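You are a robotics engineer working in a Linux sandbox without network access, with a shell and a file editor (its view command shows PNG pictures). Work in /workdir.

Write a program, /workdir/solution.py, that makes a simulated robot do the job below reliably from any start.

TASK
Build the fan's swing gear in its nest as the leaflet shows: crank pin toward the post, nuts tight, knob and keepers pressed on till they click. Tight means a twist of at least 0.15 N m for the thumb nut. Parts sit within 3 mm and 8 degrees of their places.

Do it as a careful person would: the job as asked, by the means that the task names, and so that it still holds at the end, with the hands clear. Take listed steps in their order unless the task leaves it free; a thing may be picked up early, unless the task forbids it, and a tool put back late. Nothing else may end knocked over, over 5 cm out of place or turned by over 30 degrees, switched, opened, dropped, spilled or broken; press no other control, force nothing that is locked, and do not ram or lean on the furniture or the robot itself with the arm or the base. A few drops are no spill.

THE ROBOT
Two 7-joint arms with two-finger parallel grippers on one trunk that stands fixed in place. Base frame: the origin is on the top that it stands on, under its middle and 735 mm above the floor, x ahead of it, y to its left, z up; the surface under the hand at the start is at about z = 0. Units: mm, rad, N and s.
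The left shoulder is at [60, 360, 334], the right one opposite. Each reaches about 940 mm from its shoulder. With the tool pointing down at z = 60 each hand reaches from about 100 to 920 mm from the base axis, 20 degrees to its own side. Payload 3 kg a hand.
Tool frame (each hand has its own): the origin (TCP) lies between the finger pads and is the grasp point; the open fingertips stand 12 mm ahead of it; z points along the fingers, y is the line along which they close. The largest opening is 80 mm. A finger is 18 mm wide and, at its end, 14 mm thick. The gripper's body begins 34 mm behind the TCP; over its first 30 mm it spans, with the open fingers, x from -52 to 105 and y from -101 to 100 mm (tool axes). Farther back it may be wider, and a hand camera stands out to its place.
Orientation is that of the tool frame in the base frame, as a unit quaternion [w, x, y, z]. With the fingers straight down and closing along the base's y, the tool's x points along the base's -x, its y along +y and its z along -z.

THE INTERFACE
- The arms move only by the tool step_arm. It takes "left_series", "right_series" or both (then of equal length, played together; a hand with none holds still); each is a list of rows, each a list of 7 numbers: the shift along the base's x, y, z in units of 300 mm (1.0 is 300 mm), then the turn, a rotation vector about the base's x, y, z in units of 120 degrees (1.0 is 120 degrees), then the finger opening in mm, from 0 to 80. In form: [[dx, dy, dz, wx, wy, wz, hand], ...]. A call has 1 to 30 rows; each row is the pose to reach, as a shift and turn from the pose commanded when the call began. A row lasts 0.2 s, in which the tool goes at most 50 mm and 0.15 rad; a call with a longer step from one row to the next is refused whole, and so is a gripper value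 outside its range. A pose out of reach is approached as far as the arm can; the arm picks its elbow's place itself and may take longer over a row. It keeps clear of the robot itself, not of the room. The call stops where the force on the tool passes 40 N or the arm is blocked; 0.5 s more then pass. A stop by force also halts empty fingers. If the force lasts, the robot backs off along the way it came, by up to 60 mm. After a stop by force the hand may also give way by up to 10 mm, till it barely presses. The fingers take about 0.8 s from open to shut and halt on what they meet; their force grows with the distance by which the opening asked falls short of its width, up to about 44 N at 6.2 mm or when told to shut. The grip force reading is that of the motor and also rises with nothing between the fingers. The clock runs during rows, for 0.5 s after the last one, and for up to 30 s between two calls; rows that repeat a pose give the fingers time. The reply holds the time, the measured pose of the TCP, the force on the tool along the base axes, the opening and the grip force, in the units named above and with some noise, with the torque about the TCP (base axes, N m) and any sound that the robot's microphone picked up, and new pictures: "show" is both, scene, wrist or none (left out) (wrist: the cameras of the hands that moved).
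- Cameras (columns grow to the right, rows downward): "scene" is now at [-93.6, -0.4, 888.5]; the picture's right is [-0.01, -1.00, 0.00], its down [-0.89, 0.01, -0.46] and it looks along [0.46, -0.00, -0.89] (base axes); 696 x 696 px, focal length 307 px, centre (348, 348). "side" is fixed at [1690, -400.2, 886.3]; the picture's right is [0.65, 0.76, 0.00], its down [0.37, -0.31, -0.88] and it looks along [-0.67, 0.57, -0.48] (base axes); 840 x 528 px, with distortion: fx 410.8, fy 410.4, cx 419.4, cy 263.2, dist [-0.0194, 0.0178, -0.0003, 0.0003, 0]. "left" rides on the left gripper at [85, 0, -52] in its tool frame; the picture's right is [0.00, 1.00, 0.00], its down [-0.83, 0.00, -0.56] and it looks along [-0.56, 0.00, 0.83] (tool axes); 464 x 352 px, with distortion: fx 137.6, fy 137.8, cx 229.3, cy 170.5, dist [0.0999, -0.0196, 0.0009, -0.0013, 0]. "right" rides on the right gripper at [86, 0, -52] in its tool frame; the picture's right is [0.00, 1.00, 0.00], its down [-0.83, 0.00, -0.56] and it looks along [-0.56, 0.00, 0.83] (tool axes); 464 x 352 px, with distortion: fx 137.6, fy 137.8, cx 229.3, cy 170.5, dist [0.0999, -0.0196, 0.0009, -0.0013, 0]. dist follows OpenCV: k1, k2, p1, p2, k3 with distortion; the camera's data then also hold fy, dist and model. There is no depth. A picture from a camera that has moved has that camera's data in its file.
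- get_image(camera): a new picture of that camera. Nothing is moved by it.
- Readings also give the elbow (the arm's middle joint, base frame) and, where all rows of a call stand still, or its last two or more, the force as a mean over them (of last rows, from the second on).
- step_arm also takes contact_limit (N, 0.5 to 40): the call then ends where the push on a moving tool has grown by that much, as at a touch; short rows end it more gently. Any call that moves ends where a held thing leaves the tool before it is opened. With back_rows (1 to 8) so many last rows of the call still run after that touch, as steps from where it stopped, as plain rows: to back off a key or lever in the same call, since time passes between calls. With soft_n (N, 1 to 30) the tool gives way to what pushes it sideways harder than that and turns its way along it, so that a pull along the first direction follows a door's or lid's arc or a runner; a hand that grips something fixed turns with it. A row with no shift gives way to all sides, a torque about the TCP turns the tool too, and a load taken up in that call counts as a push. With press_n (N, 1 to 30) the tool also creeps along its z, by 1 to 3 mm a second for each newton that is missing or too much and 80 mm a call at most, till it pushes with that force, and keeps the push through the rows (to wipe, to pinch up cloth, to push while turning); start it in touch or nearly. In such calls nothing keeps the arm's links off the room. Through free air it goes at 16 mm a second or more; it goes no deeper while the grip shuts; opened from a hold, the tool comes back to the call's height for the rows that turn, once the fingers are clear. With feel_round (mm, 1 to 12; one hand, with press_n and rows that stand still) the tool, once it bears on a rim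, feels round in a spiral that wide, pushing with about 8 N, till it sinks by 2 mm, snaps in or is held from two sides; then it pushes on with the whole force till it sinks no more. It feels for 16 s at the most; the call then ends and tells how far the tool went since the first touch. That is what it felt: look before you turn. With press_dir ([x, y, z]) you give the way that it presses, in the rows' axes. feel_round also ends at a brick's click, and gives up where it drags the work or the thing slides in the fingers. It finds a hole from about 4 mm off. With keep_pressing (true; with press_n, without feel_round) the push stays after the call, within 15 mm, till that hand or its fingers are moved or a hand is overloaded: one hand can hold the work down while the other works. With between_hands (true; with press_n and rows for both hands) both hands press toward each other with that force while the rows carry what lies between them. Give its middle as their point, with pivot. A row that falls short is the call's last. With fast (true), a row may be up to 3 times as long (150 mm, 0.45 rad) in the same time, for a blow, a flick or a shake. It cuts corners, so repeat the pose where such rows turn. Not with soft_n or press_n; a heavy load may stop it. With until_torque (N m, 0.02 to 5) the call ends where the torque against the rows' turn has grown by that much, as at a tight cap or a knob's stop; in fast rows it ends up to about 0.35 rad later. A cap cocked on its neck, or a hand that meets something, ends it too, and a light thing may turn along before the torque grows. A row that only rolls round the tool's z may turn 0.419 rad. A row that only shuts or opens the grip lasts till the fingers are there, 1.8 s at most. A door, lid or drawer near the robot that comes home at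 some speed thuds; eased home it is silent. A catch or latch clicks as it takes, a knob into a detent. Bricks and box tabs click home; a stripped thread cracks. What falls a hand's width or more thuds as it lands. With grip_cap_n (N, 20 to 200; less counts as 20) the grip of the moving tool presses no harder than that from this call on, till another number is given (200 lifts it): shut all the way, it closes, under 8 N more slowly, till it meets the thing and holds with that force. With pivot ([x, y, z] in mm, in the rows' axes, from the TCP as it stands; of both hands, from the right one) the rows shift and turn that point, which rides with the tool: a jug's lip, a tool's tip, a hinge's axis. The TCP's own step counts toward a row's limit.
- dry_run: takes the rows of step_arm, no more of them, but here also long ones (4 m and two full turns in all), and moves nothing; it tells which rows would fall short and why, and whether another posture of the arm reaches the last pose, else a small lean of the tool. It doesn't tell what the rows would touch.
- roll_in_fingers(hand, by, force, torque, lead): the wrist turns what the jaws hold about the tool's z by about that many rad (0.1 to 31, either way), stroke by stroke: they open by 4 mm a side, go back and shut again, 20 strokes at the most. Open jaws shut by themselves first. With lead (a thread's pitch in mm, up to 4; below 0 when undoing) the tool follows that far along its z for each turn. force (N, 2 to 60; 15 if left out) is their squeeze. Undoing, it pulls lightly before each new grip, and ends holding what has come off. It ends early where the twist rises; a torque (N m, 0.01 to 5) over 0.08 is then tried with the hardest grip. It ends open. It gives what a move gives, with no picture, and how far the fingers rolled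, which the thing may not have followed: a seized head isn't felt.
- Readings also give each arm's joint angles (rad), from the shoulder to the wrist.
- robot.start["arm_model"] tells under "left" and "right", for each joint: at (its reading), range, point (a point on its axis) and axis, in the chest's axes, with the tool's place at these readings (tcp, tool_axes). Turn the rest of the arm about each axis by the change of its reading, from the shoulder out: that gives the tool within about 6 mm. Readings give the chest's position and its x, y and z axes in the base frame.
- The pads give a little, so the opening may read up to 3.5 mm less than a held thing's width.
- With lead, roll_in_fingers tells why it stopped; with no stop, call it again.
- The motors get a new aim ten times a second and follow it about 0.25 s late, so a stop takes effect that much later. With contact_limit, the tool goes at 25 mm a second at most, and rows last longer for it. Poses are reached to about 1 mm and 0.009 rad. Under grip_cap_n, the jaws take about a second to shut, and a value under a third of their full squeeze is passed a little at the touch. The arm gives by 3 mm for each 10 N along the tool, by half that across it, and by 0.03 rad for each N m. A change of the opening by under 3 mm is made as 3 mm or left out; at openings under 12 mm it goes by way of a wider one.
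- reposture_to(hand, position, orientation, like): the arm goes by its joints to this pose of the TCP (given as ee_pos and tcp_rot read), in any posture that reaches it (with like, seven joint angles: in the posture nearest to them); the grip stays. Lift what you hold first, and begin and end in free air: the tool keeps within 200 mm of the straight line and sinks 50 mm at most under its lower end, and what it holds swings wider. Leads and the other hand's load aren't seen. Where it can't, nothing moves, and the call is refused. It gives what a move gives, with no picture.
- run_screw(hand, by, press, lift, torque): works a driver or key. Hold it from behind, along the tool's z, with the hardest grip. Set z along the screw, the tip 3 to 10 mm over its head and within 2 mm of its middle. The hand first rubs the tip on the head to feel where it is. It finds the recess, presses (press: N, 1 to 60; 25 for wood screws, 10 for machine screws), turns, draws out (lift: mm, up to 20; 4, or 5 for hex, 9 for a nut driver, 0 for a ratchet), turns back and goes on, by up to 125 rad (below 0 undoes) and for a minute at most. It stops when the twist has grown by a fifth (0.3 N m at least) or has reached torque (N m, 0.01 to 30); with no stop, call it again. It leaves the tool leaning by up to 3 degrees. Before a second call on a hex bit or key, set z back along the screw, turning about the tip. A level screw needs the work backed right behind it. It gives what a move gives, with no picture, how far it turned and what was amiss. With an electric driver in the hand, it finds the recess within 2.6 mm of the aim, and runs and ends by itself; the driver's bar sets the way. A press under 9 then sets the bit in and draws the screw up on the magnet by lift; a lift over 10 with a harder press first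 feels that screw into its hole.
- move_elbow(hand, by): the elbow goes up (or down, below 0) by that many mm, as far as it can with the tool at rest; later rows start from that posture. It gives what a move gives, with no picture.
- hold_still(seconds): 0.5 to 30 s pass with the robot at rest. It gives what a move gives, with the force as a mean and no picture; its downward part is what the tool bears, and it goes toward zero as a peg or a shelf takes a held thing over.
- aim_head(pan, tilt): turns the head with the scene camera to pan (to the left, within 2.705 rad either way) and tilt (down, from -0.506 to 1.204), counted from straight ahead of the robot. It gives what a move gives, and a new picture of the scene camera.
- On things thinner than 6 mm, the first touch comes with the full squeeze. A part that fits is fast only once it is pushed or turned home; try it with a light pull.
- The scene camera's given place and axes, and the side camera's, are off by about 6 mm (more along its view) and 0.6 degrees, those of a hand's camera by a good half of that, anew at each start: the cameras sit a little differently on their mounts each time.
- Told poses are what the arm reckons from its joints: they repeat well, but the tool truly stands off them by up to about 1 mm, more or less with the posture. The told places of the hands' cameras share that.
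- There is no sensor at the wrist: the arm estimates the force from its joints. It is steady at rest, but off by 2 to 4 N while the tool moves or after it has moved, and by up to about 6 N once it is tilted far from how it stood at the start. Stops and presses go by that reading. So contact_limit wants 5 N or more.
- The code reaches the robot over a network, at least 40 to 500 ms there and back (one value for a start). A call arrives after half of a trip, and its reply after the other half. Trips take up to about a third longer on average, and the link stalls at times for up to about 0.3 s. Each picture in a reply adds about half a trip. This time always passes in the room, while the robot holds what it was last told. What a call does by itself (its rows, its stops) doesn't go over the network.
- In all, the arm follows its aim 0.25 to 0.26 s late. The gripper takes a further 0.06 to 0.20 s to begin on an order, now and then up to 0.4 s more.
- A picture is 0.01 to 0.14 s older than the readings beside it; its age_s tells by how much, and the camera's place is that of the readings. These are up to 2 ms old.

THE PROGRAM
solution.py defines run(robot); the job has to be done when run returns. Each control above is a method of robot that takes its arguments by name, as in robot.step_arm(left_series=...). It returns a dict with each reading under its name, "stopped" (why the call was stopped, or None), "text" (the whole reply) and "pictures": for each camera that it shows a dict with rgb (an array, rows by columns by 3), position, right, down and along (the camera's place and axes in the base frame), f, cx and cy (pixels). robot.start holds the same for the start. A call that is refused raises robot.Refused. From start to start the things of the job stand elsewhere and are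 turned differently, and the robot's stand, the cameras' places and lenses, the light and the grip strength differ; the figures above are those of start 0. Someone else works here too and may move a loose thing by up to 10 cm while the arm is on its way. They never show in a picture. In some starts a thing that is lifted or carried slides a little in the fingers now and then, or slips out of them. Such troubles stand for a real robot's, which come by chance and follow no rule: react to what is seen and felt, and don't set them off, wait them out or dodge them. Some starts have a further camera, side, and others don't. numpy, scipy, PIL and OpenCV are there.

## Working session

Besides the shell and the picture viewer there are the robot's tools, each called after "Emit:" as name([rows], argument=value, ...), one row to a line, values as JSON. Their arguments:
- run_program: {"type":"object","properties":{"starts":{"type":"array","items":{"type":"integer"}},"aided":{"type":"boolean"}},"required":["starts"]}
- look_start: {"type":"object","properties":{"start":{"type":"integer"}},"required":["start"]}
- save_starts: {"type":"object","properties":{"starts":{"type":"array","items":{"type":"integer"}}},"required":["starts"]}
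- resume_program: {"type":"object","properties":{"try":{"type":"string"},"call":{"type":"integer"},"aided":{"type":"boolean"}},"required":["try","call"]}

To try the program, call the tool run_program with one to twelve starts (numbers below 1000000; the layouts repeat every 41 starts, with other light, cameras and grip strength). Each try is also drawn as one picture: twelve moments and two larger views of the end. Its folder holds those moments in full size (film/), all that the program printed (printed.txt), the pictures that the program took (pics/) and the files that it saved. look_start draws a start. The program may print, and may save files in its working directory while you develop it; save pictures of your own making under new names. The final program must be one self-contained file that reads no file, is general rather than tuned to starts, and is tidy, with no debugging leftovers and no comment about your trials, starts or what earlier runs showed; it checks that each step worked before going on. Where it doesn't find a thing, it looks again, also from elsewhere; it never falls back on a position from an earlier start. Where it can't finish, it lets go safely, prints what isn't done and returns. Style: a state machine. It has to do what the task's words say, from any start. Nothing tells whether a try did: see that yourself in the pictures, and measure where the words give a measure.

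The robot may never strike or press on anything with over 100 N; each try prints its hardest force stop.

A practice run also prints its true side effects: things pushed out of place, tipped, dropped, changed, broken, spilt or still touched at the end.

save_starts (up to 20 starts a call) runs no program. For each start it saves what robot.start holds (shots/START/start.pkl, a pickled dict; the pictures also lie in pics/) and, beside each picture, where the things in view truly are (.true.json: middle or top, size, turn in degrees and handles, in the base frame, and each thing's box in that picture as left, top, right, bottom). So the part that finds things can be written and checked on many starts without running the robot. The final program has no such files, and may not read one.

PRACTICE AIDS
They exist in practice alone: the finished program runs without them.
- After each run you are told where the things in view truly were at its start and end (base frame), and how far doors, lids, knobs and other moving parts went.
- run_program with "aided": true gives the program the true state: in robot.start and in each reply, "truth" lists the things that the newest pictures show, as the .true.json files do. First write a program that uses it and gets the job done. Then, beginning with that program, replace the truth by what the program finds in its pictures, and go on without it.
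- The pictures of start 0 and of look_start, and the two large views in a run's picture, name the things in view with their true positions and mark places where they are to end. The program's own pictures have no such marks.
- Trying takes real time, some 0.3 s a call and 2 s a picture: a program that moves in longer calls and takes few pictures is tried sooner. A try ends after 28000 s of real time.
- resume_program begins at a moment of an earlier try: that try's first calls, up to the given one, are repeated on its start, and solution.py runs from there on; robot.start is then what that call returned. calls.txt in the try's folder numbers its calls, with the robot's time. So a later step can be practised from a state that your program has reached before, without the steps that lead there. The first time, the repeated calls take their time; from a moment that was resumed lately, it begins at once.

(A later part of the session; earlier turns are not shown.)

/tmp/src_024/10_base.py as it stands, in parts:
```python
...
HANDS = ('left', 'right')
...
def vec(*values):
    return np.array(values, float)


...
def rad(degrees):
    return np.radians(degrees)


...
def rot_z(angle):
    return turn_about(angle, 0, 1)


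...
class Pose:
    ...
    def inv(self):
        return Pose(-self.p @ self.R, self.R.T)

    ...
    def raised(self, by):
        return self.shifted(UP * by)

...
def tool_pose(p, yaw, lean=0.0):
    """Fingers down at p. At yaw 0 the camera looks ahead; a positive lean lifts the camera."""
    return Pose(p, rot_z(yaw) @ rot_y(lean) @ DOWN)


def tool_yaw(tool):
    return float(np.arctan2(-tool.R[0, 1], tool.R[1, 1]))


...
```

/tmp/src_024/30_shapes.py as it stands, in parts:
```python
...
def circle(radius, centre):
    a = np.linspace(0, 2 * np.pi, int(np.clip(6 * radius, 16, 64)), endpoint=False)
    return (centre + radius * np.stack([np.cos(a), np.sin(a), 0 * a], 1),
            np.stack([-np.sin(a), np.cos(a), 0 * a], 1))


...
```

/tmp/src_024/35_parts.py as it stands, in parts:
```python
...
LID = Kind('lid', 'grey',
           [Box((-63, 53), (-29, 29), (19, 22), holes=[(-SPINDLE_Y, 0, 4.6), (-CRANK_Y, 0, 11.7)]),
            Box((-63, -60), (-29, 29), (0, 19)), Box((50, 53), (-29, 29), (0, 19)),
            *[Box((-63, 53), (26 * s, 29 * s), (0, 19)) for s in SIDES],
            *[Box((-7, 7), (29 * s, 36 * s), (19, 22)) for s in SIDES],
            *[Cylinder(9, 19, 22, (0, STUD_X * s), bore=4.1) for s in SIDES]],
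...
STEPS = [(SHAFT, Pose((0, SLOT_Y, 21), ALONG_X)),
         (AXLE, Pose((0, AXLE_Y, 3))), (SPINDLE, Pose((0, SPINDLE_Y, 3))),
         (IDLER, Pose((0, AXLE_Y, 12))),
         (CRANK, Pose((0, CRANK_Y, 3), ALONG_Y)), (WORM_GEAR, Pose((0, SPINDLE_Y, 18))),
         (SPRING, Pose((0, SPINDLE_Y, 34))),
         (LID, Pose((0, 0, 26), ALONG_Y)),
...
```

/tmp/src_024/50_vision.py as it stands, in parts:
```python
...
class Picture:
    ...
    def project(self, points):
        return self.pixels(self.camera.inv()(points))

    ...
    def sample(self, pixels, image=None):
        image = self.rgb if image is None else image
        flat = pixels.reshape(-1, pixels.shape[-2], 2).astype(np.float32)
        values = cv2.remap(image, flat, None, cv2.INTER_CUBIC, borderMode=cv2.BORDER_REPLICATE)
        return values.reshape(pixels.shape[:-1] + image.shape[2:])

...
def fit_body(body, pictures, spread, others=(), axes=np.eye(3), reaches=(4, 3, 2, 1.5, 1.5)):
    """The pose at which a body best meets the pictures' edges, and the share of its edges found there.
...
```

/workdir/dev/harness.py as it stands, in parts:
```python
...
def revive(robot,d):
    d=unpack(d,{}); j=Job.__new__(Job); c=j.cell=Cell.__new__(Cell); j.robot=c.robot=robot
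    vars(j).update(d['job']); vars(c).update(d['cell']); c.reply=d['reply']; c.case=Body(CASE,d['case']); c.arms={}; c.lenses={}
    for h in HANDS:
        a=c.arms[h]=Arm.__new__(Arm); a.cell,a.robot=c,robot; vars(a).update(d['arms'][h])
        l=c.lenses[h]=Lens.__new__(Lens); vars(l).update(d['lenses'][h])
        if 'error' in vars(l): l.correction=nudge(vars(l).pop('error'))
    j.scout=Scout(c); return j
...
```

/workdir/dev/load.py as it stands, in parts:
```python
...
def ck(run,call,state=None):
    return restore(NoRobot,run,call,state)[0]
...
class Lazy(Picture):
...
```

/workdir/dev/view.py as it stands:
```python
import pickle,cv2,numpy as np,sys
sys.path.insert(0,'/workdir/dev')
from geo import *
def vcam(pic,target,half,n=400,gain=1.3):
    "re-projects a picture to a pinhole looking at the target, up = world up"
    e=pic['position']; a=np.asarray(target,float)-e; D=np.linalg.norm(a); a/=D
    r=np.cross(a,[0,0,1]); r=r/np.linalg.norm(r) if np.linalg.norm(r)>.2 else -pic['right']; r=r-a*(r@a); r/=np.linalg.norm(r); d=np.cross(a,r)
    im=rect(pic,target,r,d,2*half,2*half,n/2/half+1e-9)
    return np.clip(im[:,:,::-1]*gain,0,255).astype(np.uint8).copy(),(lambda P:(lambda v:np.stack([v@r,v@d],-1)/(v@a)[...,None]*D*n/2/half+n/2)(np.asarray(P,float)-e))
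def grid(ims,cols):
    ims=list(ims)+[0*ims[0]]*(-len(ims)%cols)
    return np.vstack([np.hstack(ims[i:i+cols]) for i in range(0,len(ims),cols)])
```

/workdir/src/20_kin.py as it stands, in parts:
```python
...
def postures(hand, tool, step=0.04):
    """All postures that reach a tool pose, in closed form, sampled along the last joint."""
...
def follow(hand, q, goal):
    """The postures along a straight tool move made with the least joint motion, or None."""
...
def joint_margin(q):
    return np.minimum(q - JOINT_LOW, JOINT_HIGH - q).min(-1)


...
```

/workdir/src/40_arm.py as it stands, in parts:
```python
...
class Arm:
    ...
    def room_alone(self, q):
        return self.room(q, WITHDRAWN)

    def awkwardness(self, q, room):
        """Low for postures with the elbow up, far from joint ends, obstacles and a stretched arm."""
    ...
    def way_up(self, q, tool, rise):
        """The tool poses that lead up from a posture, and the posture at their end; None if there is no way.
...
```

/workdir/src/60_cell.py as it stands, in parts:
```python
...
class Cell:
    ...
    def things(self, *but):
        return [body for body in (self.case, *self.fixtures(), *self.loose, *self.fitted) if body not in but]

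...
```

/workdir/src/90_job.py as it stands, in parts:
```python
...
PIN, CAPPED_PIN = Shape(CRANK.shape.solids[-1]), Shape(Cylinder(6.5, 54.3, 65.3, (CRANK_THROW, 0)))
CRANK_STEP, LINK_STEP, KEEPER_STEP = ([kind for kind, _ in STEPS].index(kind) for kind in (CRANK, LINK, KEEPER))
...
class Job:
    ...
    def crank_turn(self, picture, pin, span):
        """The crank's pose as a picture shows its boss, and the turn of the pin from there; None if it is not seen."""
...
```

View /tmp/o.png

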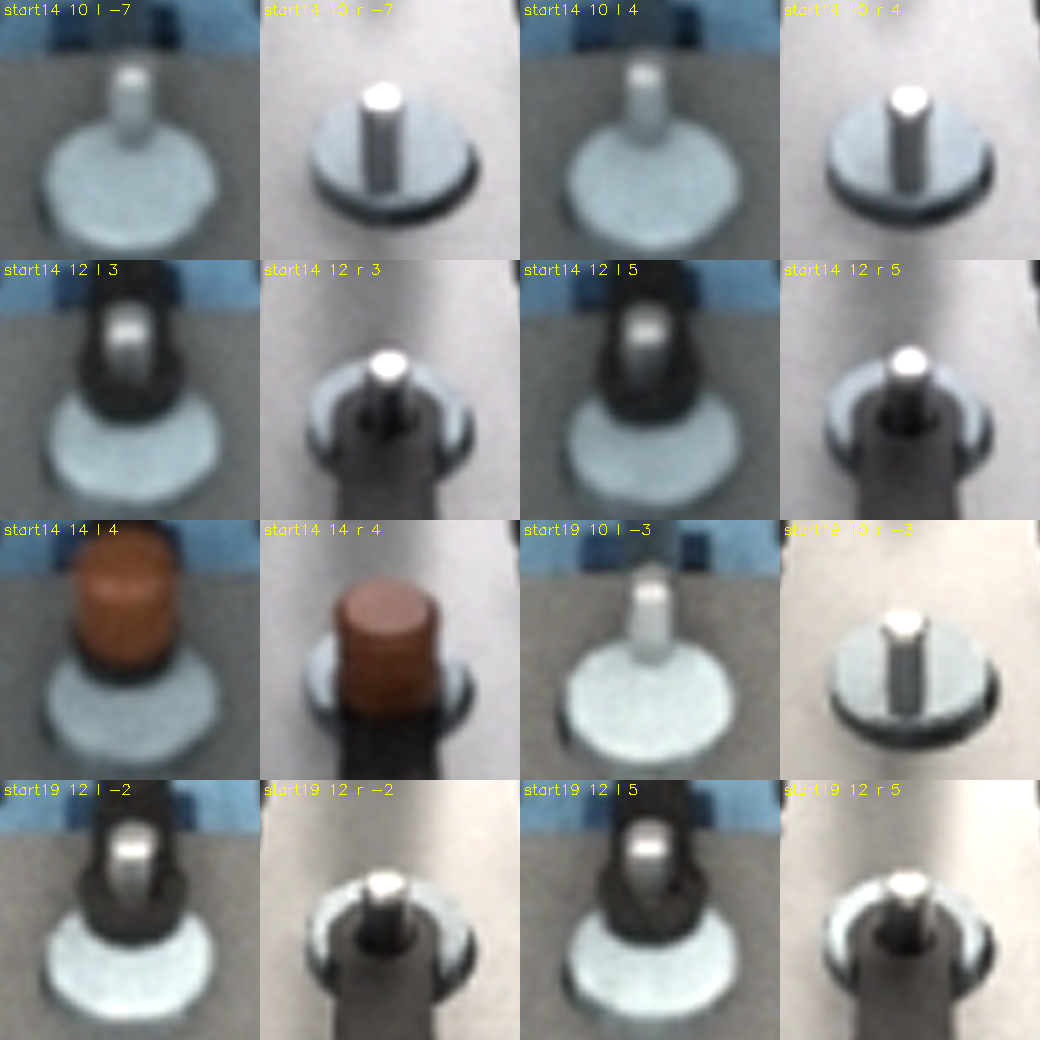

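```bash
cd /workdir && cat > /tmp/c2.py <<'E'
exec(open('/workdir/dev/load.py').read())
D=pickle.load(open('/tmp/crank.pkl','rb')); dev=lambda *a:None
out=[]
for run,step,hand,snap,data,op,yaw,_ in D:
    j=revive(NoRobot,snap); p=Lazy(data,j.cell.lenses[hand],op); j.step=step
    pin,span=(CAPPED_PIN if step>KEEPER_STEP else PIN),45 if step>LINK_STEP else 180
    r=j.crank_turn(p,pin,span); boss=r[0]
    ring=lambda rr: np.median(p.sample(p.project(boss(circle(rr,(0,0,49.5))[0]))).mean(-1))
    glare=ring(15)/ring(9)
    # pin against the case's axis as fitted in this picture
    seat=j.cell.case.pose@STEPS[CRANK_STEP][1]
    pinp=boss(rot_z(r[1])@vec(7,0,0)); 
    lid=[b for b in j.cell.fitted if b.kind is LID][0]
    lp,s=fit_body(lid,[p],(1,1,1,.003,.003,.003),j.cell.things(lid),reaches=(3,2,1.5,1.5))
    y1=np.degrees(seat.inv()(pinp)[1]/7); y2=np.degrees((lp@lid.pose.inv()@seat).inv()(pinp)[1]/7)
    out.append((run,step,round(np.degrees(tool_yaw(p.tool))),glare,np.degrees(r[1])-yaw,y1-yaw,y2-yaw))
o=np.array([x[1:] for x in out])
for side in (-90,90):
    m=np.abs(o[:,1]-side)<10; print(side,m.sum(),'glare',o[m,2].min(),o[m,2].max(),'mean',o[m,3:].mean(0),'sd',o[m,3:].std(0),'max',np.abs(o[m,3:]).max(0))
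    for st in (10,12,14):
        k=m&(o[:,0]==st); print('  ',st,o[k,3].mean().round(1),o[k,3].std().round(1),np.abs(o[k,3]).max().round(1))
E
python3 /tmp/c2.py
```

```text
Traceback (most recent call last):
  File "/tmp/c2.py", line 7, in <module>
    r=j.crank_turn(p,pin,span); boss=r[0]
  File "/workdir/src/90_job.py", line 351, in crank_turn
    dev('  crank', np.degrees(turn), np.degrees(np.arctan2(y, x)).round(1), boss.p - seat.p, round(boss_support, 2), round(support, 2), true(picture, CRANK))  #DEV
                                                                                                                                        ~~~~^^^^^^^^^^^^^^^^
  File "<string>", line 86, in true
AttributeError: 'Lazy' object has no attribute 'truth'
```

```bash
cd /workdir && sed -i 's/j.step=step/j.step=step; p.truth=None/' /tmp/c2.py && python3 /tmp/c2.py
```

```text
-90 38 glare 0.4795745015144348 0.5532160401344299 mean [ 0.06 -2.2  -4.09] sd [1.56 2.81 4.43] max [ 4.57  8.76 13.27]
   10 0.1 1.4 3.4
   12 0.4 2.1 4.6
   14 -0.4 0.6 1.3
90 39 glare 0.7937471270561218 2.437814712524414 mean [-7.74 -5.22 -3.74] sd [4.2  4.48 5.15] max [15.19 11.7  14.45]
   10 -6.3 4.1 12.6
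   12 -9.5 4.4 15.2
   14 -7.2 3.4 12.9
```

```bash
cd /workdir && cat > /tmp/b2.py <<'E'
exec(open('/workdir/dev/load.py').read())
j=ck('026_start17',377,'choose'); c=j.cell
for hand in HANDS:
  a=c.arms[hand]; t=tool_pose((191,-394,20.5),rad(180),rad(-25))
  q=postures(hand,t,0.08); q=q[(joint_margin(q)>0.04)&(q[:,3]>0.65)&(np.abs(q[:,2])<1.7)]
  room=a.room_alone(q); cost=a.awkwardness(q,room)
  for i in np.argsort(cost+10*(room<-2))[:5]:
    print(hand,q[i],round(room[i],1),round(cost[i],1),a.way_up(q[i],t,92) is not None)
    p=follow(hand,q[i],t.raised(30)); 
    if p is not None: print('    ',p[-1],a.room_alone(p).round(0),joint_margin(p).round(2))
E
python3 /tmp/b2.py
```

```text
left [ 0.85  1.6   1.21  0.79 -0.88  1.31 -1.65] -1.2 7.9 True
     [ 0.82  1.55  1.23  0.85 -0.88  1.32 -1.62] [-1. -2. -1.] [0.13 0.17 0.18]
left [ 1.33  1.28 -0.05  0.82  0.5   1.21 -2.05] -26.1 5.3 False
     [ 1.33  1.2  -0.05  0.88  0.5   1.22 -2.04] [-26. -27. -27.] [0.45 0.52 0.53]
left [ 1.2   1.28  0.21  0.83  0.23  1.17 -1.97] -21.7 5.3 False
     [ 1.2   1.21  0.21  0.89  0.24  1.18 -1.96] [-22. -22. -22.] [0.45 0.51 0.52]
left [ 1.1   1.32  0.44  0.84 -0.01  1.16 -1.89] -16.4 5.5 False
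     [ 1.08  1.24  0.45  0.9  -0.01  1.17 -1.87] [-16. -16. -16.] [0.41 0.47 0.48]
left [ 1.    1.37  0.66  0.83 -0.26  1.17 -1.81] -10.3 5.7 False
     [ 0.98  1.31  0.67  0.89 -0.25  1.19 -1.79] [-10.  -9.  -9.] [0.35 0.41 0.42]
right [-0.39  0.57  0.37  2.68  2.6  -0.42  0.51] 3.0 5.8 False
     [-0.49  0.48  0.45  2.71  2.67 -0.49  0.44] [3. 2. 3.] [0.15 0.1  0.09]
right [-0.44  0.58  0.43  2.69  2.53 -0.43  0.59] 3.0 6.1 False
     [-0.55  0.49  0.52  2.72  2.61 -0.5   0.51] [3. 2. 3.] [0.14 0.09 0.07]
right [ 0.3   0.61 -0.55  2.67 -2.61 -0.42 -0.77] 3.0 6.1 False
     [ 0.41  0.52 -0.65  2.71 -2.69 -0.49 -0.7 ] [3. 2. 3.] [0.16 0.1  0.09]
right [-0.34  0.57  0.31  2.67  2.67 -0.41  0.43] 3.0 6.3 False
     [-0.42  0.47  0.38  2.7   2.73 -0.48  0.37] [3. 2. 3.] [0.16 0.11 0.1 ]
right [ 0.34  0.62 -0.6   2.69 -2.55 -0.43 -0.85] 3.0 6.3 False
     [ 0.46  0.54 -0.72  2.72 -2.63 -0.5  -0.77] [3. 2. 3.] [0.14 0.09 0.08]
```

```bash
cd /workdir && for d in runs/02[146]*; do echo ${d:5} $(grep -E "TROUBLE|in its seat" $d/dev.txt | sed 's/TROUBLE//; s/the commanded.*//; s/the \(left\|right\) arm was stopped: stopped (.* hand)://' | cut -c1-70 | uniq -c | sed 's/  */ /g' | head -5 | paste -sd'|'); done | cut -c1-330; grep -B8 -A6 TROUBLE runs/026_start2/dev.txt | cut -c1-220 | head -24;  grep -B3 -A1 TROUBLE runs/026_start4/dev.txt | cut -c1-220
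```

```text
021_start0 1 the nut does not get tight| 1 the left arm did not get through: stopped in row 2 (left hand): the| 2 the thumb nut does not go in
021_start1 1 the worm gear is not where it was
021_start10 1 the left arm did not get through: out of reach
021_start11
021_start2 4 the idler gear does not go in
021_start3 1 the nut does not get tight| 1 the left arm did not get through: stopped in row 2 (left hand): the| 2 the thumb nut does not go in
021_start4 1 the idler axle is not where it was| 1 the lid does not go in| 1 the nut does not get tight| 1 the left arm did not get through: stopped in row 2 (left hand): the| 2 the thumb nut does not go in
021_start5
021_start7 1 the nut does not get tight| 3 the thumb nut does not go in
021_start8 1 no grip on the worm gear| 3 the keeper does not click
024_start12 9 9 the right arm did not get through: out of reach| 1 gave up
024_start15 1 13 the held thing left the tool;
024_start6 1 8 the thumb nut is not where it was| 1 9 the fingers met something on the way down| 1 9 the right arm did not get through: out of reach| 5 9 the fingers met something on the way down| 1 9 the right arm did not get through: out of reach
024_start9 1 9 no grip on the thumb nut| 1 9 the nut does not get tight
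026_start12 1 3 the idler gear is not where it was
026_start13 1 1 the held thing left the tool; | 1 1 no grip on the idler axle| 1 1 the fingers do not hold the idler axle| 6 1 no grip on the idler axle| 1 gave up
026_start14
026_start16
026_start17 9 9 no grip on the thumb nut| 1 gave up
026_start18 1 13 the keeper is not where it was
026_start19
026_start2 1 0 the right arm did not get through: stopped in row 4 (right hand):
026_start4 1 0 the left arm did not get through: out of reach
026_start6
  plan 3.91 True right [258.91 218.83  34.19] yaw -0 lean -0 -> [318.85 101.68  41.31] yaw -0 lean -0
[133] t=289 cpu=48 pic=35 step 0 worm shaft: approach
  near [ 0.82 -0.64 -0.04] [-0.    0.   -0.59] 0.54 [295.23 219.71  25.78] [(([294., 220.,  26.]), -90.0, 0)]
[141] t=310 cpu=48 pic=36 step 0 worm shaft: grip
  width 12.4 [ 0.  -2.3 -0.7] [-0.21 -0.21  0.35]
  in hand TRUE [(([0.18, 0.46, 0.02]), (-91.0, 1))]
[144] t=314 cpu=48 pic=37 step 0 worm shaft: carry
   SOUND 145 ['stopped in row 4 (right hand): the held thing left the tool; the commanded pose is now the measured one']
  TROUBLE 0 the right arm did not get through: stopped in row 4 (right hand): the held thing left the tool; the commanded pose is now the measured one
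[145] t=316 cpu=48 pic=37 step 0 worm shaft: recover
[148] t=320 cpu=48 pic=37 step 0 worm shaft: survey
  sighting worm shaft [264.6  224.27  16.81] 0.61
  inspect worm shaft [264.6  221.87  16.81] 0.54
  inspect worm shaft [262.2  219.47  23.81] 0.5
  fit worm shaft [295.2  219.56  25.02] [ 1. -0.  0.] 0 [1.55 0.71 0.54] [(([295., 220.,  26.]), -90.0, 26)]
  inspect clutch spring [ 151.51 -162.69    5.13] 0.32
  inspect clutch spring [ 151.51 -163.95   24.13] 0.3
  fit clutch spring [ 151.53 -163.26   18.98] [0. 0. 1.] 0 [1.13 0.56 0.55] [(([ 151., -163.,   17.]), 59.0, 0)]
  TROUBLE 0 the left arm did not get through: out of reach
[129] t=262 cpu=53 pic=36 step 0 worm shaft: recover
```

```bash
cd /workdir && wc -l src/*.py dev/*.py && cat mk.sh && cat src/10_base.py src/20_kin.py
```

```text
   128 src/10_base.py
   114 src/20_kin.py
   187 src/30_shapes.py
   104 src/35_parts.py
   271 src/40_arm.py
   233 src/50_vision.py
   186 src/60_cell.py
   176 src/70_find.py
    95 src/75_scout.py
   155 src/80_plan.py
   424 src/90_job.py
    39 dev/base0.py
    18 dev/cell0.py
    13 dev/col0.py
    25 dev/geo.py
    95 dev/harness.py
    38 dev/kin0.py
    41 dev/load.py
     4 dev/run_full.py
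    15 dev/run_log.py
    48 dev/shapefit.py
    32 dev/simple.py
    36 dev/stub.py
    13 dev/tr.py
    12 dev/view.py
  2502 total
#!/bin/bash
# builds the practice solution: sources + harness + the run() given on stdin
cd /workdir; cat src/*.py dev/harness.py > solution.py; cat >> solution.py; python3 -c "import ast;ast.parse(open('solution.py').read())"
from collections import Counter, defaultdict, namedtuple
from contextlib import suppress
from functools import cached_property, lru_cache, partial
from itertools import product

import cv2
import numpy as np
from scipy import ndimage
from scipy.spatial.transform import Rotation

HANDS = ('left', 'right')
OTHER = {'left': 'right', 'right': 'left'}
UP = np.array([0.0, 0.0, 1.0])
DOWN = np.diag([-1.0, 1.0, -1.0])


class Trouble(Exception):
    """A step did not work; the state machine decides what to do about it."""


class NoView(Trouble):
    """No camera can be brought to see a place."""


# ---------------------------------------------------------------- geometry

def vec(*values):
    return np.array(values, float)


def unit(v):
    return v / np.maximum(np.linalg.norm(v, axis=-1, keepdims=True), 1e-9)


def rad(degrees):
    return np.radians(degrees)


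def wrap(angle):
    return (angle + np.pi) % (2 * np.pi) - np.pi


def turn_about(angle, i, j):
    matrix = np.zeros(np.shape(angle) + (3, 3)) + np.eye(3)
    matrix[..., i, i] = matrix[..., j, j] = np.cos(angle)
    matrix[..., j, i] = np.sin(angle)
    matrix[..., i, j] = -np.sin(angle)
    return matrix


def rot_y(angle):
    return turn_about(angle, 2, 0)


def rot_z(angle):
    return turn_about(angle, 0, 1)


def rot_vec(v):
    return Rotation.from_rotvec(v).as_matrix()


def rot_log(matrix):
    return Rotation.from_matrix(matrix).as_rotvec()


class Pose:
    """A rigid placement: pose @ pose composes, pose(points) maps points."""

    def __init__(self, p=(0, 0, 0), R=np.eye(3)):
        self.p, self.R = np.array(p, float), np.array(R, float)

    def __matmul__(self, other):
        return Pose(self(other.p), self.R @ other.R)

    def __call__(self, points):
        return np.asarray(points, float) @ self.R.T + self.p

    def inv(self):
        return Pose(-self.p @ self.R, self.R.T)

    def shifted(self, by):
        return Pose(self.p + by, self.R)

    def raised(self, by):
        return self.shifted(UP * by)

    def turned(self, R, about):
        return Pose(about + R @ (self.p - about), R @ self.R)

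    @property
    def axis(self):
        return self.R[:, 2]

    @property
    def yaw(self):
        return float(np.arctan2(self.R[1, 0], self.R[0, 0]))


def tool_pose(p, yaw, lean=0.0):
    """Fingers down at p. At yaw 0 the camera looks ahead; a positive lean lifts the camera."""
    return Pose(p, rot_z(yaw) @ rot_y(lean) @ DOWN)


def tool_yaw(tool):
    return float(np.arctan2(-tool.R[0, 1], tool.R[1, 1]))


def angle_between(a, b):
    return float(np.arccos(np.clip(a @ b, -1, 1)))


def best_of(results):
    """The cheapest of some (cost, result) pairs, of which any may be None."""
    return min(filter(None, results), key=lambda pair: pair[0], default=None)


def cheapest(options, extra_cost, slack=0.3, patience=120):
    """Branch and bound over (cost, option) pairs. extra_cost(option) gives (more cost, result) or None."""
    best_cost, best, left = np.inf, None, np.inf
    for cost, option in sorted(options, key=lambda pair: pair[0]):
        left -= 1
        if cost + slack >= best_cost or left < 0:
            break
        found = extra_cost(option)
        if found is not None and cost + found[0] < best_cost:
            best_cost, best, left = cost + found[0], found[1], patience
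    return None if best is None else (best_cost, best)


# ---------------------------------------------------------------- the arms' kinematics
# Joint angles are those of the readings. The left arm is the right one's mirror image.

MIRROR = {'right': vec(1, 1, 1), 'left': vec(1, -1, 1)}
SHOULDER = vec(60, -360, 334)
JOINT_LOW = vec(-2.862, -1.728, -2.862, 0.105, -2.862, -0.576, -3.648)
JOINT_HIGH = vec(2.862, 1.728, 2.862, 3.037, 2.862, 3.124, 2.077)
UPPER_ARM, FOREARM, ELBOW_OFFSET, WRIST_OFFSET, HAND_LENGTH = 316.0, 384.0, 82.5, 88.0, 207.0

# Capsules round the links: frame, one end, other end, radius, number of spheres that stand for it.
TRUNK_LINKS = [('base', (0, 0, -334), (0, 0, -50), 60, 7), ('shoulder', (0, -62, 0), (0, 62, 0), 58, 4),
               ('upper', (0, 0, 96), (0, 0, 246), 60, 4)]
ELBOW_LINKS = [('elbow', (0, -58, 0), (0, 58, 0), 55, 3), ('forearm', (0, 0, -310), (0, 0, -210), 57, 3)]
WRIST_LINKS = [('forearm', (0, 80, -200), (0, 80, -20), 32, 6), ('forearm', (0, -10, 0), (0, 70, 0), 48, 3),
               ('tool', (0, 0, -252), (0, 0, -140), 44, 4)]
HAND_LINKS = [('tool', (0, -73, -62), (0, 73, -62), 36, 6), ('tool', (78, 0, -69), (78, 0, -69), 33, 1),
              ('tool', (-12, 0, -85), (-12, 0, -59), 46, 2), ('tool', (0, -28, 8), (0, 28, 8), 12, 4)]
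LINKS = TRUNK_LINKS + ELBOW_LINKS + WRIST_LINKS + HAND_LINKS
RADII = np.concatenate([[link[3]] * link[4] for link in LINKS]).astype(float)
ELBOW_FROM, WRIST_FROM, HAND_FROM = np.cumsum(
    [sum(link[4] for link in group) for group in (TRUNK_LINKS, ELBOW_LINKS, WRIST_LINKS)])


def link_frames(q):
    """Origin and axes of each link of the right arm, for one or many postures."""
    q = np.asarray(q, float)
    shoulder = rot_z(q[..., 0]) @ rot_y(q[..., 1])
    upper = shoulder @ rot_z(q[..., 2])
    elbow = upper @ rot_y(q[..., 3])
    forearm = elbow @ rot_z(q[..., 4])
    wrist = forearm @ rot_y(q[..., 5])
    at_elbow = SHOULDER + upper @ vec(ELBOW_OFFSET, 0, UPPER_ARM)
    at_wrist = at_elbow + elbow @ vec(-ELBOW_OFFSET, 0, FOREARM)
    at_shoulder = SHOULDER + 0 * at_elbow
    return {'base': (at_shoulder, np.eye(3) + 0 * upper), 'shoulder': (at_shoulder, shoulder),
            'upper': (at_shoulder, upper), 'elbow': (at_elbow, elbow), 'forearm': (at_wrist, forearm),
            'tool': (at_wrist + wrist @ vec(-WRIST_OFFSET, 0, HAND_LENGTH), wrist @ rot_z(q[..., 6]))}


def forward(hand, q):
    """Position and axes of the tool."""
    p, R = link_frames(q)['tool']
    return p * MIRROR[hand], R * np.outer(MIRROR[hand], MIRROR[hand])


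def arm_spheres(hand, q):
    frames = link_frames(q)
    centres = [frames[frame][0][..., None, :] + np.linspace(a, b, n) @ np.swapaxes(frames[frame][1], -1, -2)
               for frame, a, b, _, n in LINKS]
    return np.concatenate(centres, -2) * MIRROR[hand]


def postures(hand, tool, step=0.04):
    """All postures that reach a tool pose, in closed form, sampled along the last joint."""
    p, R = tool.p * MIRROR[hand], tool.R * np.outer(MIRROR[hand], MIRROR[hand])
    q7 = np.arange(JOINT_LOW[6], JOINT_HIGH[6], step)
    wrist = R @ rot_z(-q7)
    line = p - HAND_LENGTH * R[:, 2] + WRIST_OFFSET * wrist[:, :, 0] - SHOULDER
    span, line = np.linalg.norm(line, axis=1), unit(line)
    upper, fore = np.hypot(ELBOW_OFFSET, UPPER_ARM), np.hypot(ELBOW_OFFSET, FOREARM)
    upper_bend, fore_bend = np.arctan2(ELBOW_OFFSET, UPPER_ARM), np.arctan2(ELBOW_OFFSET, FOREARM)
    across, along = (line * wrist[:, :, 0]).sum(1), line @ R[:, 2]
    found = []
    with np.errstate(invalid='ignore'):
        q4 = np.pi + upper_bend + fore_bend - np.arccos((upper ** 2 + fore ** 2 - span ** 2) / (2 * upper * fore))
        off_line = np.arccos((fore ** 2 + span ** 2 - upper ** 2) / (2 * fore * span)) + fore_bend
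        for wrist_side in (1, -1):
            q6 = -np.arctan2(across, along) - wrist_side * np.arccos(np.cos(off_line) / np.hypot(across, along))
            forearm = wrist @ rot_y(-q6)
            z = forearm[:, :, 2]
            x = -unit(line - z * (line * z).sum(1)[:, None])
            y = np.cross(z, x)
            q5 = np.arctan2((forearm[:, :, 0] * y).sum(1), (forearm[:, :, 0] * x).sum(1))
            arm = np.stack([x, y, z], -1) @ rot_y(-q4)
            for side in (1, -1):
                q1 = np.arctan2(side * arm[:, 1, 2], side * arm[:, 0, 2])
                q3 = np.arctan2(side * arm[:, 2, 1], -side * arm[:, 2, 0])
                found.append(np.stack([q1, side * np.arccos(arm[:, 2, 2]), q3, q4, q5, wrap(q6), q7], 1))
        found = np.vstack(found)
        return found[((found > JOINT_LOW) & (found < JOINT_HIGH)).all(1)]


def jacobian(hand, q):
    """Tool twist per joint, with 300 mm counted as one radian."""
    p, R = forward(hand, q + np.vstack([np.zeros(7), 1e-4 * np.eye(7)]))
    return np.hstack([(p[1:] - p[0]) / 300, rot_log(R[1:] @ R[0].T)]).T / 1e-4


def follow(hand, q, goal):
    """The postures along a straight tool move made with the least joint motion, or None."""
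    path = [np.array(q, float)]
    for _ in range(80):
        p, R = forward(hand, path[-1])
        twist = np.r_[(goal.p - p) / 300, rot_log(goal.R @ R.T)]
        size = np.linalg.norm(twist)
        if size < 2e-3:
        J = jacobian(hand, path[-1])
        step = J.T @ np.linalg.solve(J @ J.T + 1e-5 * np.eye(6), twist * min(1, 0.08 / size))
        if np.abs(step).max() > 0.6:
            break
        path.append(path[-1] + step)
    return None


def joint_margin(q):
    return np.minimum(q - JOINT_LOW, JOINT_HIGH - q).min(-1)


def sphere_gap(a, radii_a, b, radii_b):
    distance = np.linalg.norm(a[..., :, None, :] - b[..., None, :, :], axis=-1)
    return (distance - radii_a[:, None] - radii_b).min((-1, -2))
```

```bash
cd /workdir && cat src/30_shapes.py src/35_parts.py
```

```text
# ---------------------------------------------------------------- shapes

class Cylinder:
    """An upright cylinder with an optional bore."""

    def __init__(self, radius, z0, z1, at=(0, 0), bore=0.0):
        self.radius, self.z0, self.z1, self.at, self.bore = radius, z0, z1, vec(*at), bore
        self.holes = [(*at, bore)] if bore else []

    def distance(self, points):
        r = np.hypot(points[..., 0] - self.at[0], points[..., 1] - self.at[1])
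        out = np.maximum(r - self.radius, self.bore - r) if self.bore else r - self.radius
        along = np.maximum(self.z0 - points[..., 2], points[..., 2] - self.z1)
        return np.hypot(np.maximum(out, 0), np.maximum(along, 0)) + np.minimum(np.maximum(out, along), 0)

    def creases(self):
        return [circle(r, (*self.at, z)) for r in (self.radius, self.bore) if r for z in (self.z0, self.z1)]

    @cached_property
    def hull(self):
        return np.vstack([circle(self.radius, (*self.at, z))[0][::2] for z in (self.z0, self.z1)])

    def outline(self, eye):
        x, y = eye[:2] - self.at
        sides = np.arctan2(y, x) + vec(1, -1) * np.arccos(self.radius / max(self.radius, np.hypot(x, y)))
        feet = self.at + self.radius * np.stack([np.cos(sides), np.sin(sides)], 1)
        return [segment((*foot, self.z0), (*foot, self.z1)) for foot in feet]


class Box:
    """A box along the axes, with optional upright holes given as (x, y, radius)."""

    def __init__(self, x, y, z, holes=()):
        self.low, self.high = np.sort(np.array([x, y, z], float)).T
        self.z0, self.z1, self.holes = self.low[2], self.high[2], holes

    def distance(self, points):
        out = np.maximum(self.low - points, points - self.high)
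        distance = np.linalg.norm(np.maximum(out, 0), axis=-1) + np.minimum(out.max(-1), 0)
        for x, y, radius in self.holes:
            distance = np.maximum(distance, radius - np.hypot(points[..., 0] - x, points[..., 1] - y))
        return distance

    def creases(self):
        corners = [np.where(pick, self.high, self.low) for pick in np.ndindex(2, 2, 2)]
        sides = [segment(corners[i], corners[i + bit]) for bit in (1, 2, 4) for i in range(8) if not i & bit]
        return sides + [circle(radius, (x, y, self.high[2])) for x, y, radius in self.holes]

    @cached_property
    def hull(self):
        return self.grid(40)

    def outline(self, eye):
        return []

    def grid(self, spacing):
        """Points on its faces."""
        axes = [np.linspace(a, b, int((b - a) / spacing) + 2) for a, b in zip(self.low, self.high)]
        points = np.stack(np.meshgrid(*axes), -1).reshape(-1, 3)
        return points[self.distance(points) > -0.01]


def circle(radius, centre):
    a = np.linspace(0, 2 * np.pi, int(np.clip(6 * radius, 16, 64)), endpoint=False)
    return (centre + radius * np.stack([np.cos(a), np.sin(a), 0 * a], 1),
            np.stack([-np.sin(a), np.cos(a), 0 * a], 1))


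def segment(a, b):
    a, b = vec(*a), vec(*b)
    count = int(min(np.linalg.norm(b - a) / 1.5, 32))
    along = (np.arange(count)[:, None] + 0.5) / max(count, 1)
    return a + along * (b - a), 0 * along + unit(b - a)


def peepholes(solid, eye):
    """For each hole through a solid, the points round what an eye sees through it."""
    for x, y, radius in solid.holes:
        ends = np.array([circle(radius, (x, y, z))[0] for z in (solid.z0, solid.z1)])
        crossing = ends + (eye - ends) * (ends[::-1] - ends)[..., 2:] / ((eye - ends)[..., 2:] + 1e-6)
        through = np.linalg.norm(crossing[..., :2] - (x, y), axis=-1) < radius
        if through.sum() > 2:
            yield ends[through]


def joined(curves):
    return np.vstack([p for p, _ in curves]), np.vstack([t for _, t in curves])


class Shape:
    """A union of solids, with the edges that a camera can see of it."""

    def __init__(self, *solids):
        self.solids = solids

    def distance(self, points):
        return np.min([solid.distance(points) for solid in self.solids], 0)

    def all_creases(self):
        return joined([curve for solid in self.solids for curve in solid.creases()])

    def is_crease(self, points, tangents):
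        """False where the solids join flush, or the point lies inside."""
        u = unit(np.cross(tangents, (0.3, 0.5, 0.8)))
        a = np.linspace(0, 2 * np.pi, 16, endpoint=False)[:, None, None]
        share = (self.distance(points + 0.3 * (np.cos(a) * u + np.sin(a) * np.cross(tangents, u))) < 0).mean(0)
        return (np.abs(share - 0.5) > 0.15) & (share < 0.9) & (share > 0.1)

    @cached_property
    def creases(self):
        points, tangents = self.all_creases()
        keep = self.is_crease(points, tangents)
        return points[keep], tangents[keep]

    @cached_property
    def centre(self):
        return (self.creases[0].min(0) + self.creases[0].max(0)) / 2

    @cached_property
    def radius(self):
        return np.linalg.norm(self.creases[0] - self.centre, axis=1).max()

    def edges(self, eye):
        return joined([self.creases] + [curve for solid in self.solids for curve in solid.outline(eye)])


class Body:
    """A shape at a pose."""

    def __init__(self, shape, pose, colour='grey'):
        self.shape, self.pose, self.colour = shape, pose, colour

    @property
    def centre(self):
        return self.pose(self.shape.centre)

    @property
    def points(self):
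        return self.pose(self.shape.creases[0])

    def distance(self, points):
        return self.shape.distance(self.pose.inv()(points))

    def gap(self, points, limit):
        """The least distance to some points, up to a limit."""
        near = points[np.linalg.norm(points - self.centre, axis=1) < self.shape.radius + limit]
        return self.distance(near).min(initial=limit)

    def hides(self, points, eye):
        """Which points lie behind this body as seen from eye."""
        points, eye = self.pose.inv()(points), self.pose.inv()(eye)
        toward, length = unit(eye - points), np.linalg.norm(eye - points, axis=1)
        travelled, hidden = np.full(len(points), 1.2), np.zeros(len(points), bool)
        live = np.flatnonzero(np.linalg.norm(np.cross(self.shape.centre - points, toward), axis=1) < self.shape.radius)
        while len(live):
            gap = self.shape.distance(points[live] + travelled[live, None] * toward[live])
            hidden[live] = gap < -0.15
            travelled[live] += np.maximum(gap, 1.5)
            live = live[~hidden[live] & (travelled[live] < length[live] - 25)]
        return hidden


FINGERTIP = 12.0


def hand_solids(opening):
    """The gripper in its tool frame: body, camera, the lump opposite it, and the fingers."""
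    solids = [Box((-30, 30), (-101, 101), (-100, -34)), Box((70, 105), (-20, 20), (-75, -50)),
              Box((-52, -30), (-20, 20), (-90, -44))]
    for side in (1, -1):
        for x, y, z in ((9, (0, 14), (-6, FINGERTIP)), (10, (3, 22), (-20, -6)), (11, (6, 27), (-34, -20))):
            solids.append(Box((-x, x), side * (opening / 2 + vec(*y)), z))
    return solids


@lru_cache
def hand_corners(opening):
    return np.vstack([box.grid(1000) for box in hand_solids(opening)])


@lru_cache
def hand_points(opening):
    """Points on the gripper's surface, in its tool frame."""
    solids = hand_solids(opening)
    return np.vstack([box.grid(6) for box in solids[:3]] + [box.grid(4) for box in solids[3:]])


# ---------------------------------------------------------------- the parts
# The board's frame has its origin in the middle of the board's top; the case's frame is the same while
# the case sits in its nest. The post is toward -y. Each round part has its axis along its own z.

BOARD_TOP, WALL_Y = 12.0, -660.0
SPINDLE_Y, AXLE_Y, CRANK_Y, POST_Y, SLOT_Y, STUD_X, CRANK_THROW = 32.0, 6.0, -24.0, -88.0, 51.4, 41.0, 7.0
SIDES = (1, -1)

CASE = Shape(
    Box((-29, 29), (-53, 63), (0, 12), holes=[(0, y, 2.7) for y in (SPINDLE_Y, AXLE_Y, CRANK_Y)]),
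    Box((-29, 29), (-53, -50), (12, 26)), Box((-29, 29), (60, 63), (12, 26)), Box((-11, 11), (-99, -53), (0, 8)),
    Cylinder(6, 8, 52, (0, POST_Y)), Cylinder(2.9, 52, 66, (0, POST_Y)),
    *[Box((26 * s, 29 * s), y, (12, top)) for s in SIDES
      for y, top in (((-53, 46.9), 26), ((46.9, 55.9), 17.2), ((55.9, 63), 26))],
    *[Cylinder(r, z0, z1, (STUD_X * s, 0)) for s in SIDES for r, z0, z1 in ((8, 0, 45), (2.7, 45, 61))])
FIXTURES = [
    Shape(Box((-20, 20), (63.5, 77), (0, 10)), Box((-15, 15), (-113, -99.5), (0, 10)),
          *[Box((29.5 * s, 43 * s), y, (0, 10)) for s in SIDES for y in ((-50, -18), (8, 40))]),
    Shape(*[Box((x - 1, x + 1), (158, 182), (0, 12)) for x in (-88, -31)]),
    *[Shape(Box((x - 13, x + 13), (y - 13, y + 13), (0, 9))) for x, y in ((-90, 250), (-90, 320), (30, 240))],
    Shape(*[Box((-32, -18), (y - 4, y + 4), (0, 8)) for y in (-178.5, -221.5)]),
    Shape(Cylinder(3.7, 0, 3.5, (-100, -170)))]
BOARD = Shape(Box((-160, 160), (-420, 420), (-BOARD_TOP, 0)))
BOARD_SIDES = Shape(Box((-160, 160), (-420, 420), (-30, -7)))
LABEL = Shape(Box((-159, -137), (-57, 57), (-1, 0)))
TABLE = Box((-410, 300), (WALL_Y + 8, 515), (-100, 200))
LEAFLET, LEAFLET_PLACE = Shape(Box((0, 200), (-228, 228), (0, 305))), Pose((171, 0, -BOARD_TOP), rot_y(rad(29)))


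class Kind:
    """A kind of part.

    grip is the point that goes between the pads and width what they close on. entry is how far above its
    seat the part first meets anything, and proud how far above it rests till it is screwed or pressed on.
    sides are the headings from which it can be gripped (None: any), and fits the turns about its z that
    leave it looking the same (None: any). tilt is how its z leans when it rests on the bare board, and
    home is its pose in its holder.
    """

    def __init__(self, name, colour, solids, grip, width, entry, proud=0, sides=None, fits=None, two_ended=False,
                 tilt=0, home=None):
        self.name, self.colour, self.shape = name, colour, Shape(*solids)
        self.grip, self.width, self.entry, self.proud = vec(*grip), width, entry, proud
        self.sides, self.fits, self.two_ended, self.tilt, self.home = sides, fits, two_ended, rad(tilt), home
        self.height = np.ptp(self.shape.creases[0][:, 2])
        self.girth = np.sort(np.ptp(self.shape.creases[0], axis=0))[1]


ALONG_X, ALONG_Y = rot_y(np.pi / 2), rot_z(-np.pi / 2)
SHAFT = Kind('worm shaft', 'grey', [Cylinder(6.8, -47, -31.5), Cylinder(3.8, -31.5, 36), Cylinder(5.5, -24, 24)],
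             (0, 0, -41), 14, 11, tilt=90, home=Pose((-60, 170, 14), ALONG_X))
AXLE = Kind('idler axle', 'brass', [Cylinder(2.7, 0, 38.6)],
            (0, 0, 30), 5.5, 9, two_ended=True, tilt=90, home=Pose((-90, 320, 0)))
SPINDLE = Kind('clutch spindle', 'grey',
               [Cylinder(2.7, 0, 9), Cylinder(7.7, 9, 15), Cylinder(3.9, 15, 54.5), Cylinder(2.7, 54.5, 63)],
               (0, 0, 42), 8, 9, tilt=90, home=Pose((-90, 250, 0)))
IDLER = Kind('idler gear', 'red', [Cylinder(18, 0, 6.2, bore=2.9), Cylinder(8.1, 6.2, 22.3, bore=2.9)],
             (0, 0, 18), 16, 30)
CRANK = Kind('crank gear', 'grey',
             [Cylinder(2.7, 0, 16), Cylinder(22.2, 16, 22), Cylinder(5.8, 22, 39.5), Cylinder(10.9, 39.5, 49.5),
              Cylinder(2.7, 49.5, 63.3, (CRANK_THROW, 0))],
             (0, 0, 43.5), 22, 15, fits=[0], tilt=39)
WORM_GEAR = Kind('worm gear', 'green', [Cylinder(14.1, 0, 6.1, bore=3.9), Cylinder(7.6, 6.1, 15.6, bore=3.9)],
                 (0, 0, 14), 15, 48)
SPRING = Kind('clutch spring', 'grey', [Cylinder(6.1, 0, 9.7, bore=4.7)], (0, 0, 8), 12.5, 32, two_ended=True)
LID = Kind('lid', 'grey',
           [Box((-63, 53), (-29, 29), (19, 22), holes=[(-SPINDLE_Y, 0, 4.6), (-CRANK_Y, 0, 11.7)]),
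            Box((-63, -60), (-29, 29), (0, 19)), Box((50, 53), (-29, 29), (0, 19)),
            *[Box((-63, 53), (26 * s, 29 * s), (0, 19)) for s in SIDES],
            *[Box((-7, 7), (29 * s, 36 * s), (19, 22)) for s in SIDES],
            *[Cylinder(9, 19, 22, (0, STUD_X * s), bore=4.1) for s in SIDES]],
           (-23, 0, 13), 58, 21, sides=[0, 180], fits=[0])
NUT = Kind('thumb nut', 'brass', [Cylinder(6, 0, 4, bore=3.4), Cylinder(12.6, 4, 13, bore=3.4)],
           (0, 0, 9), 24.5, 13, proud=6.5)
LINK = Kind('link', 'grey',
            [Box((-23.5, 23.5), (-6, 6), (0, 5)), *[Cylinder(7.5, 0, 5, (28.5 * s, 0), bore=3.8) for s in SIDES]],
            (0, 0, 4.5), 12, 14, sides=[0, 180], fits=[0, 180], two_ended=True, home=Pose((-25, -200, 8), ALONG_Y))
KNOB = Kind('pull knob', 'grey', [Cylinder(10, 0, 6, bore=3), Cylinder(10, 6, 17), Cylinder(9, 17, 18)],
            (0, 0, 13), 20, 9, proud=2.5)
KEEPER = Kind('keeper', 'blue', [Cylinder(6.5, 0, 6, bore=3), Cylinder(6.5, 6, 11), Cylinder(5.5, 11, 12)],
              (0, 0, 8), 13, 9, proud=2)

# The leaflet's steps: each part and its seat in the case's frame.
STEPS = [(SHAFT, Pose((0, SLOT_Y, 21), ALONG_X)),
         (AXLE, Pose((0, AXLE_Y, 3))), (SPINDLE, Pose((0, SPINDLE_Y, 3))),
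         (IDLER, Pose((0, AXLE_Y, 12))),
         (CRANK, Pose((0, CRANK_Y, 3), ALONG_Y)), (WORM_GEAR, Pose((0, SPINDLE_Y, 18))),
         (SPRING, Pose((0, SPINDLE_Y, 34))),
         (LID, Pose((0, 0, 26), ALONG_Y)),
         (NUT, Pose((STUD_X, 0, 48))), (NUT, Pose((-STUD_X, 0, 48))),
         (LINK, Pose((0, (CRANK_Y - CRANK_THROW + POST_Y) / 2, 52.3), ALONG_Y)),
         (KNOB, Pose((0, SPINDLE_Y, 57.5))),
         (KEEPER, Pose((0, CRANK_Y - CRANK_THROW, 57.3))), (KEEPER, Pose((0, POST_Y, 57.3)))]


class Part(Body):
    def __init__(self, kind, pose):
        super().__init__(kind.shape, pose, kind.colour)
        self.kind = kind

    def lies_at(self, pose):
        return np.linalg.norm(self.centre - pose(self.shape.centre)) < 3 and angle_between(self.pose.axis, pose.axis) < rad(8)
```

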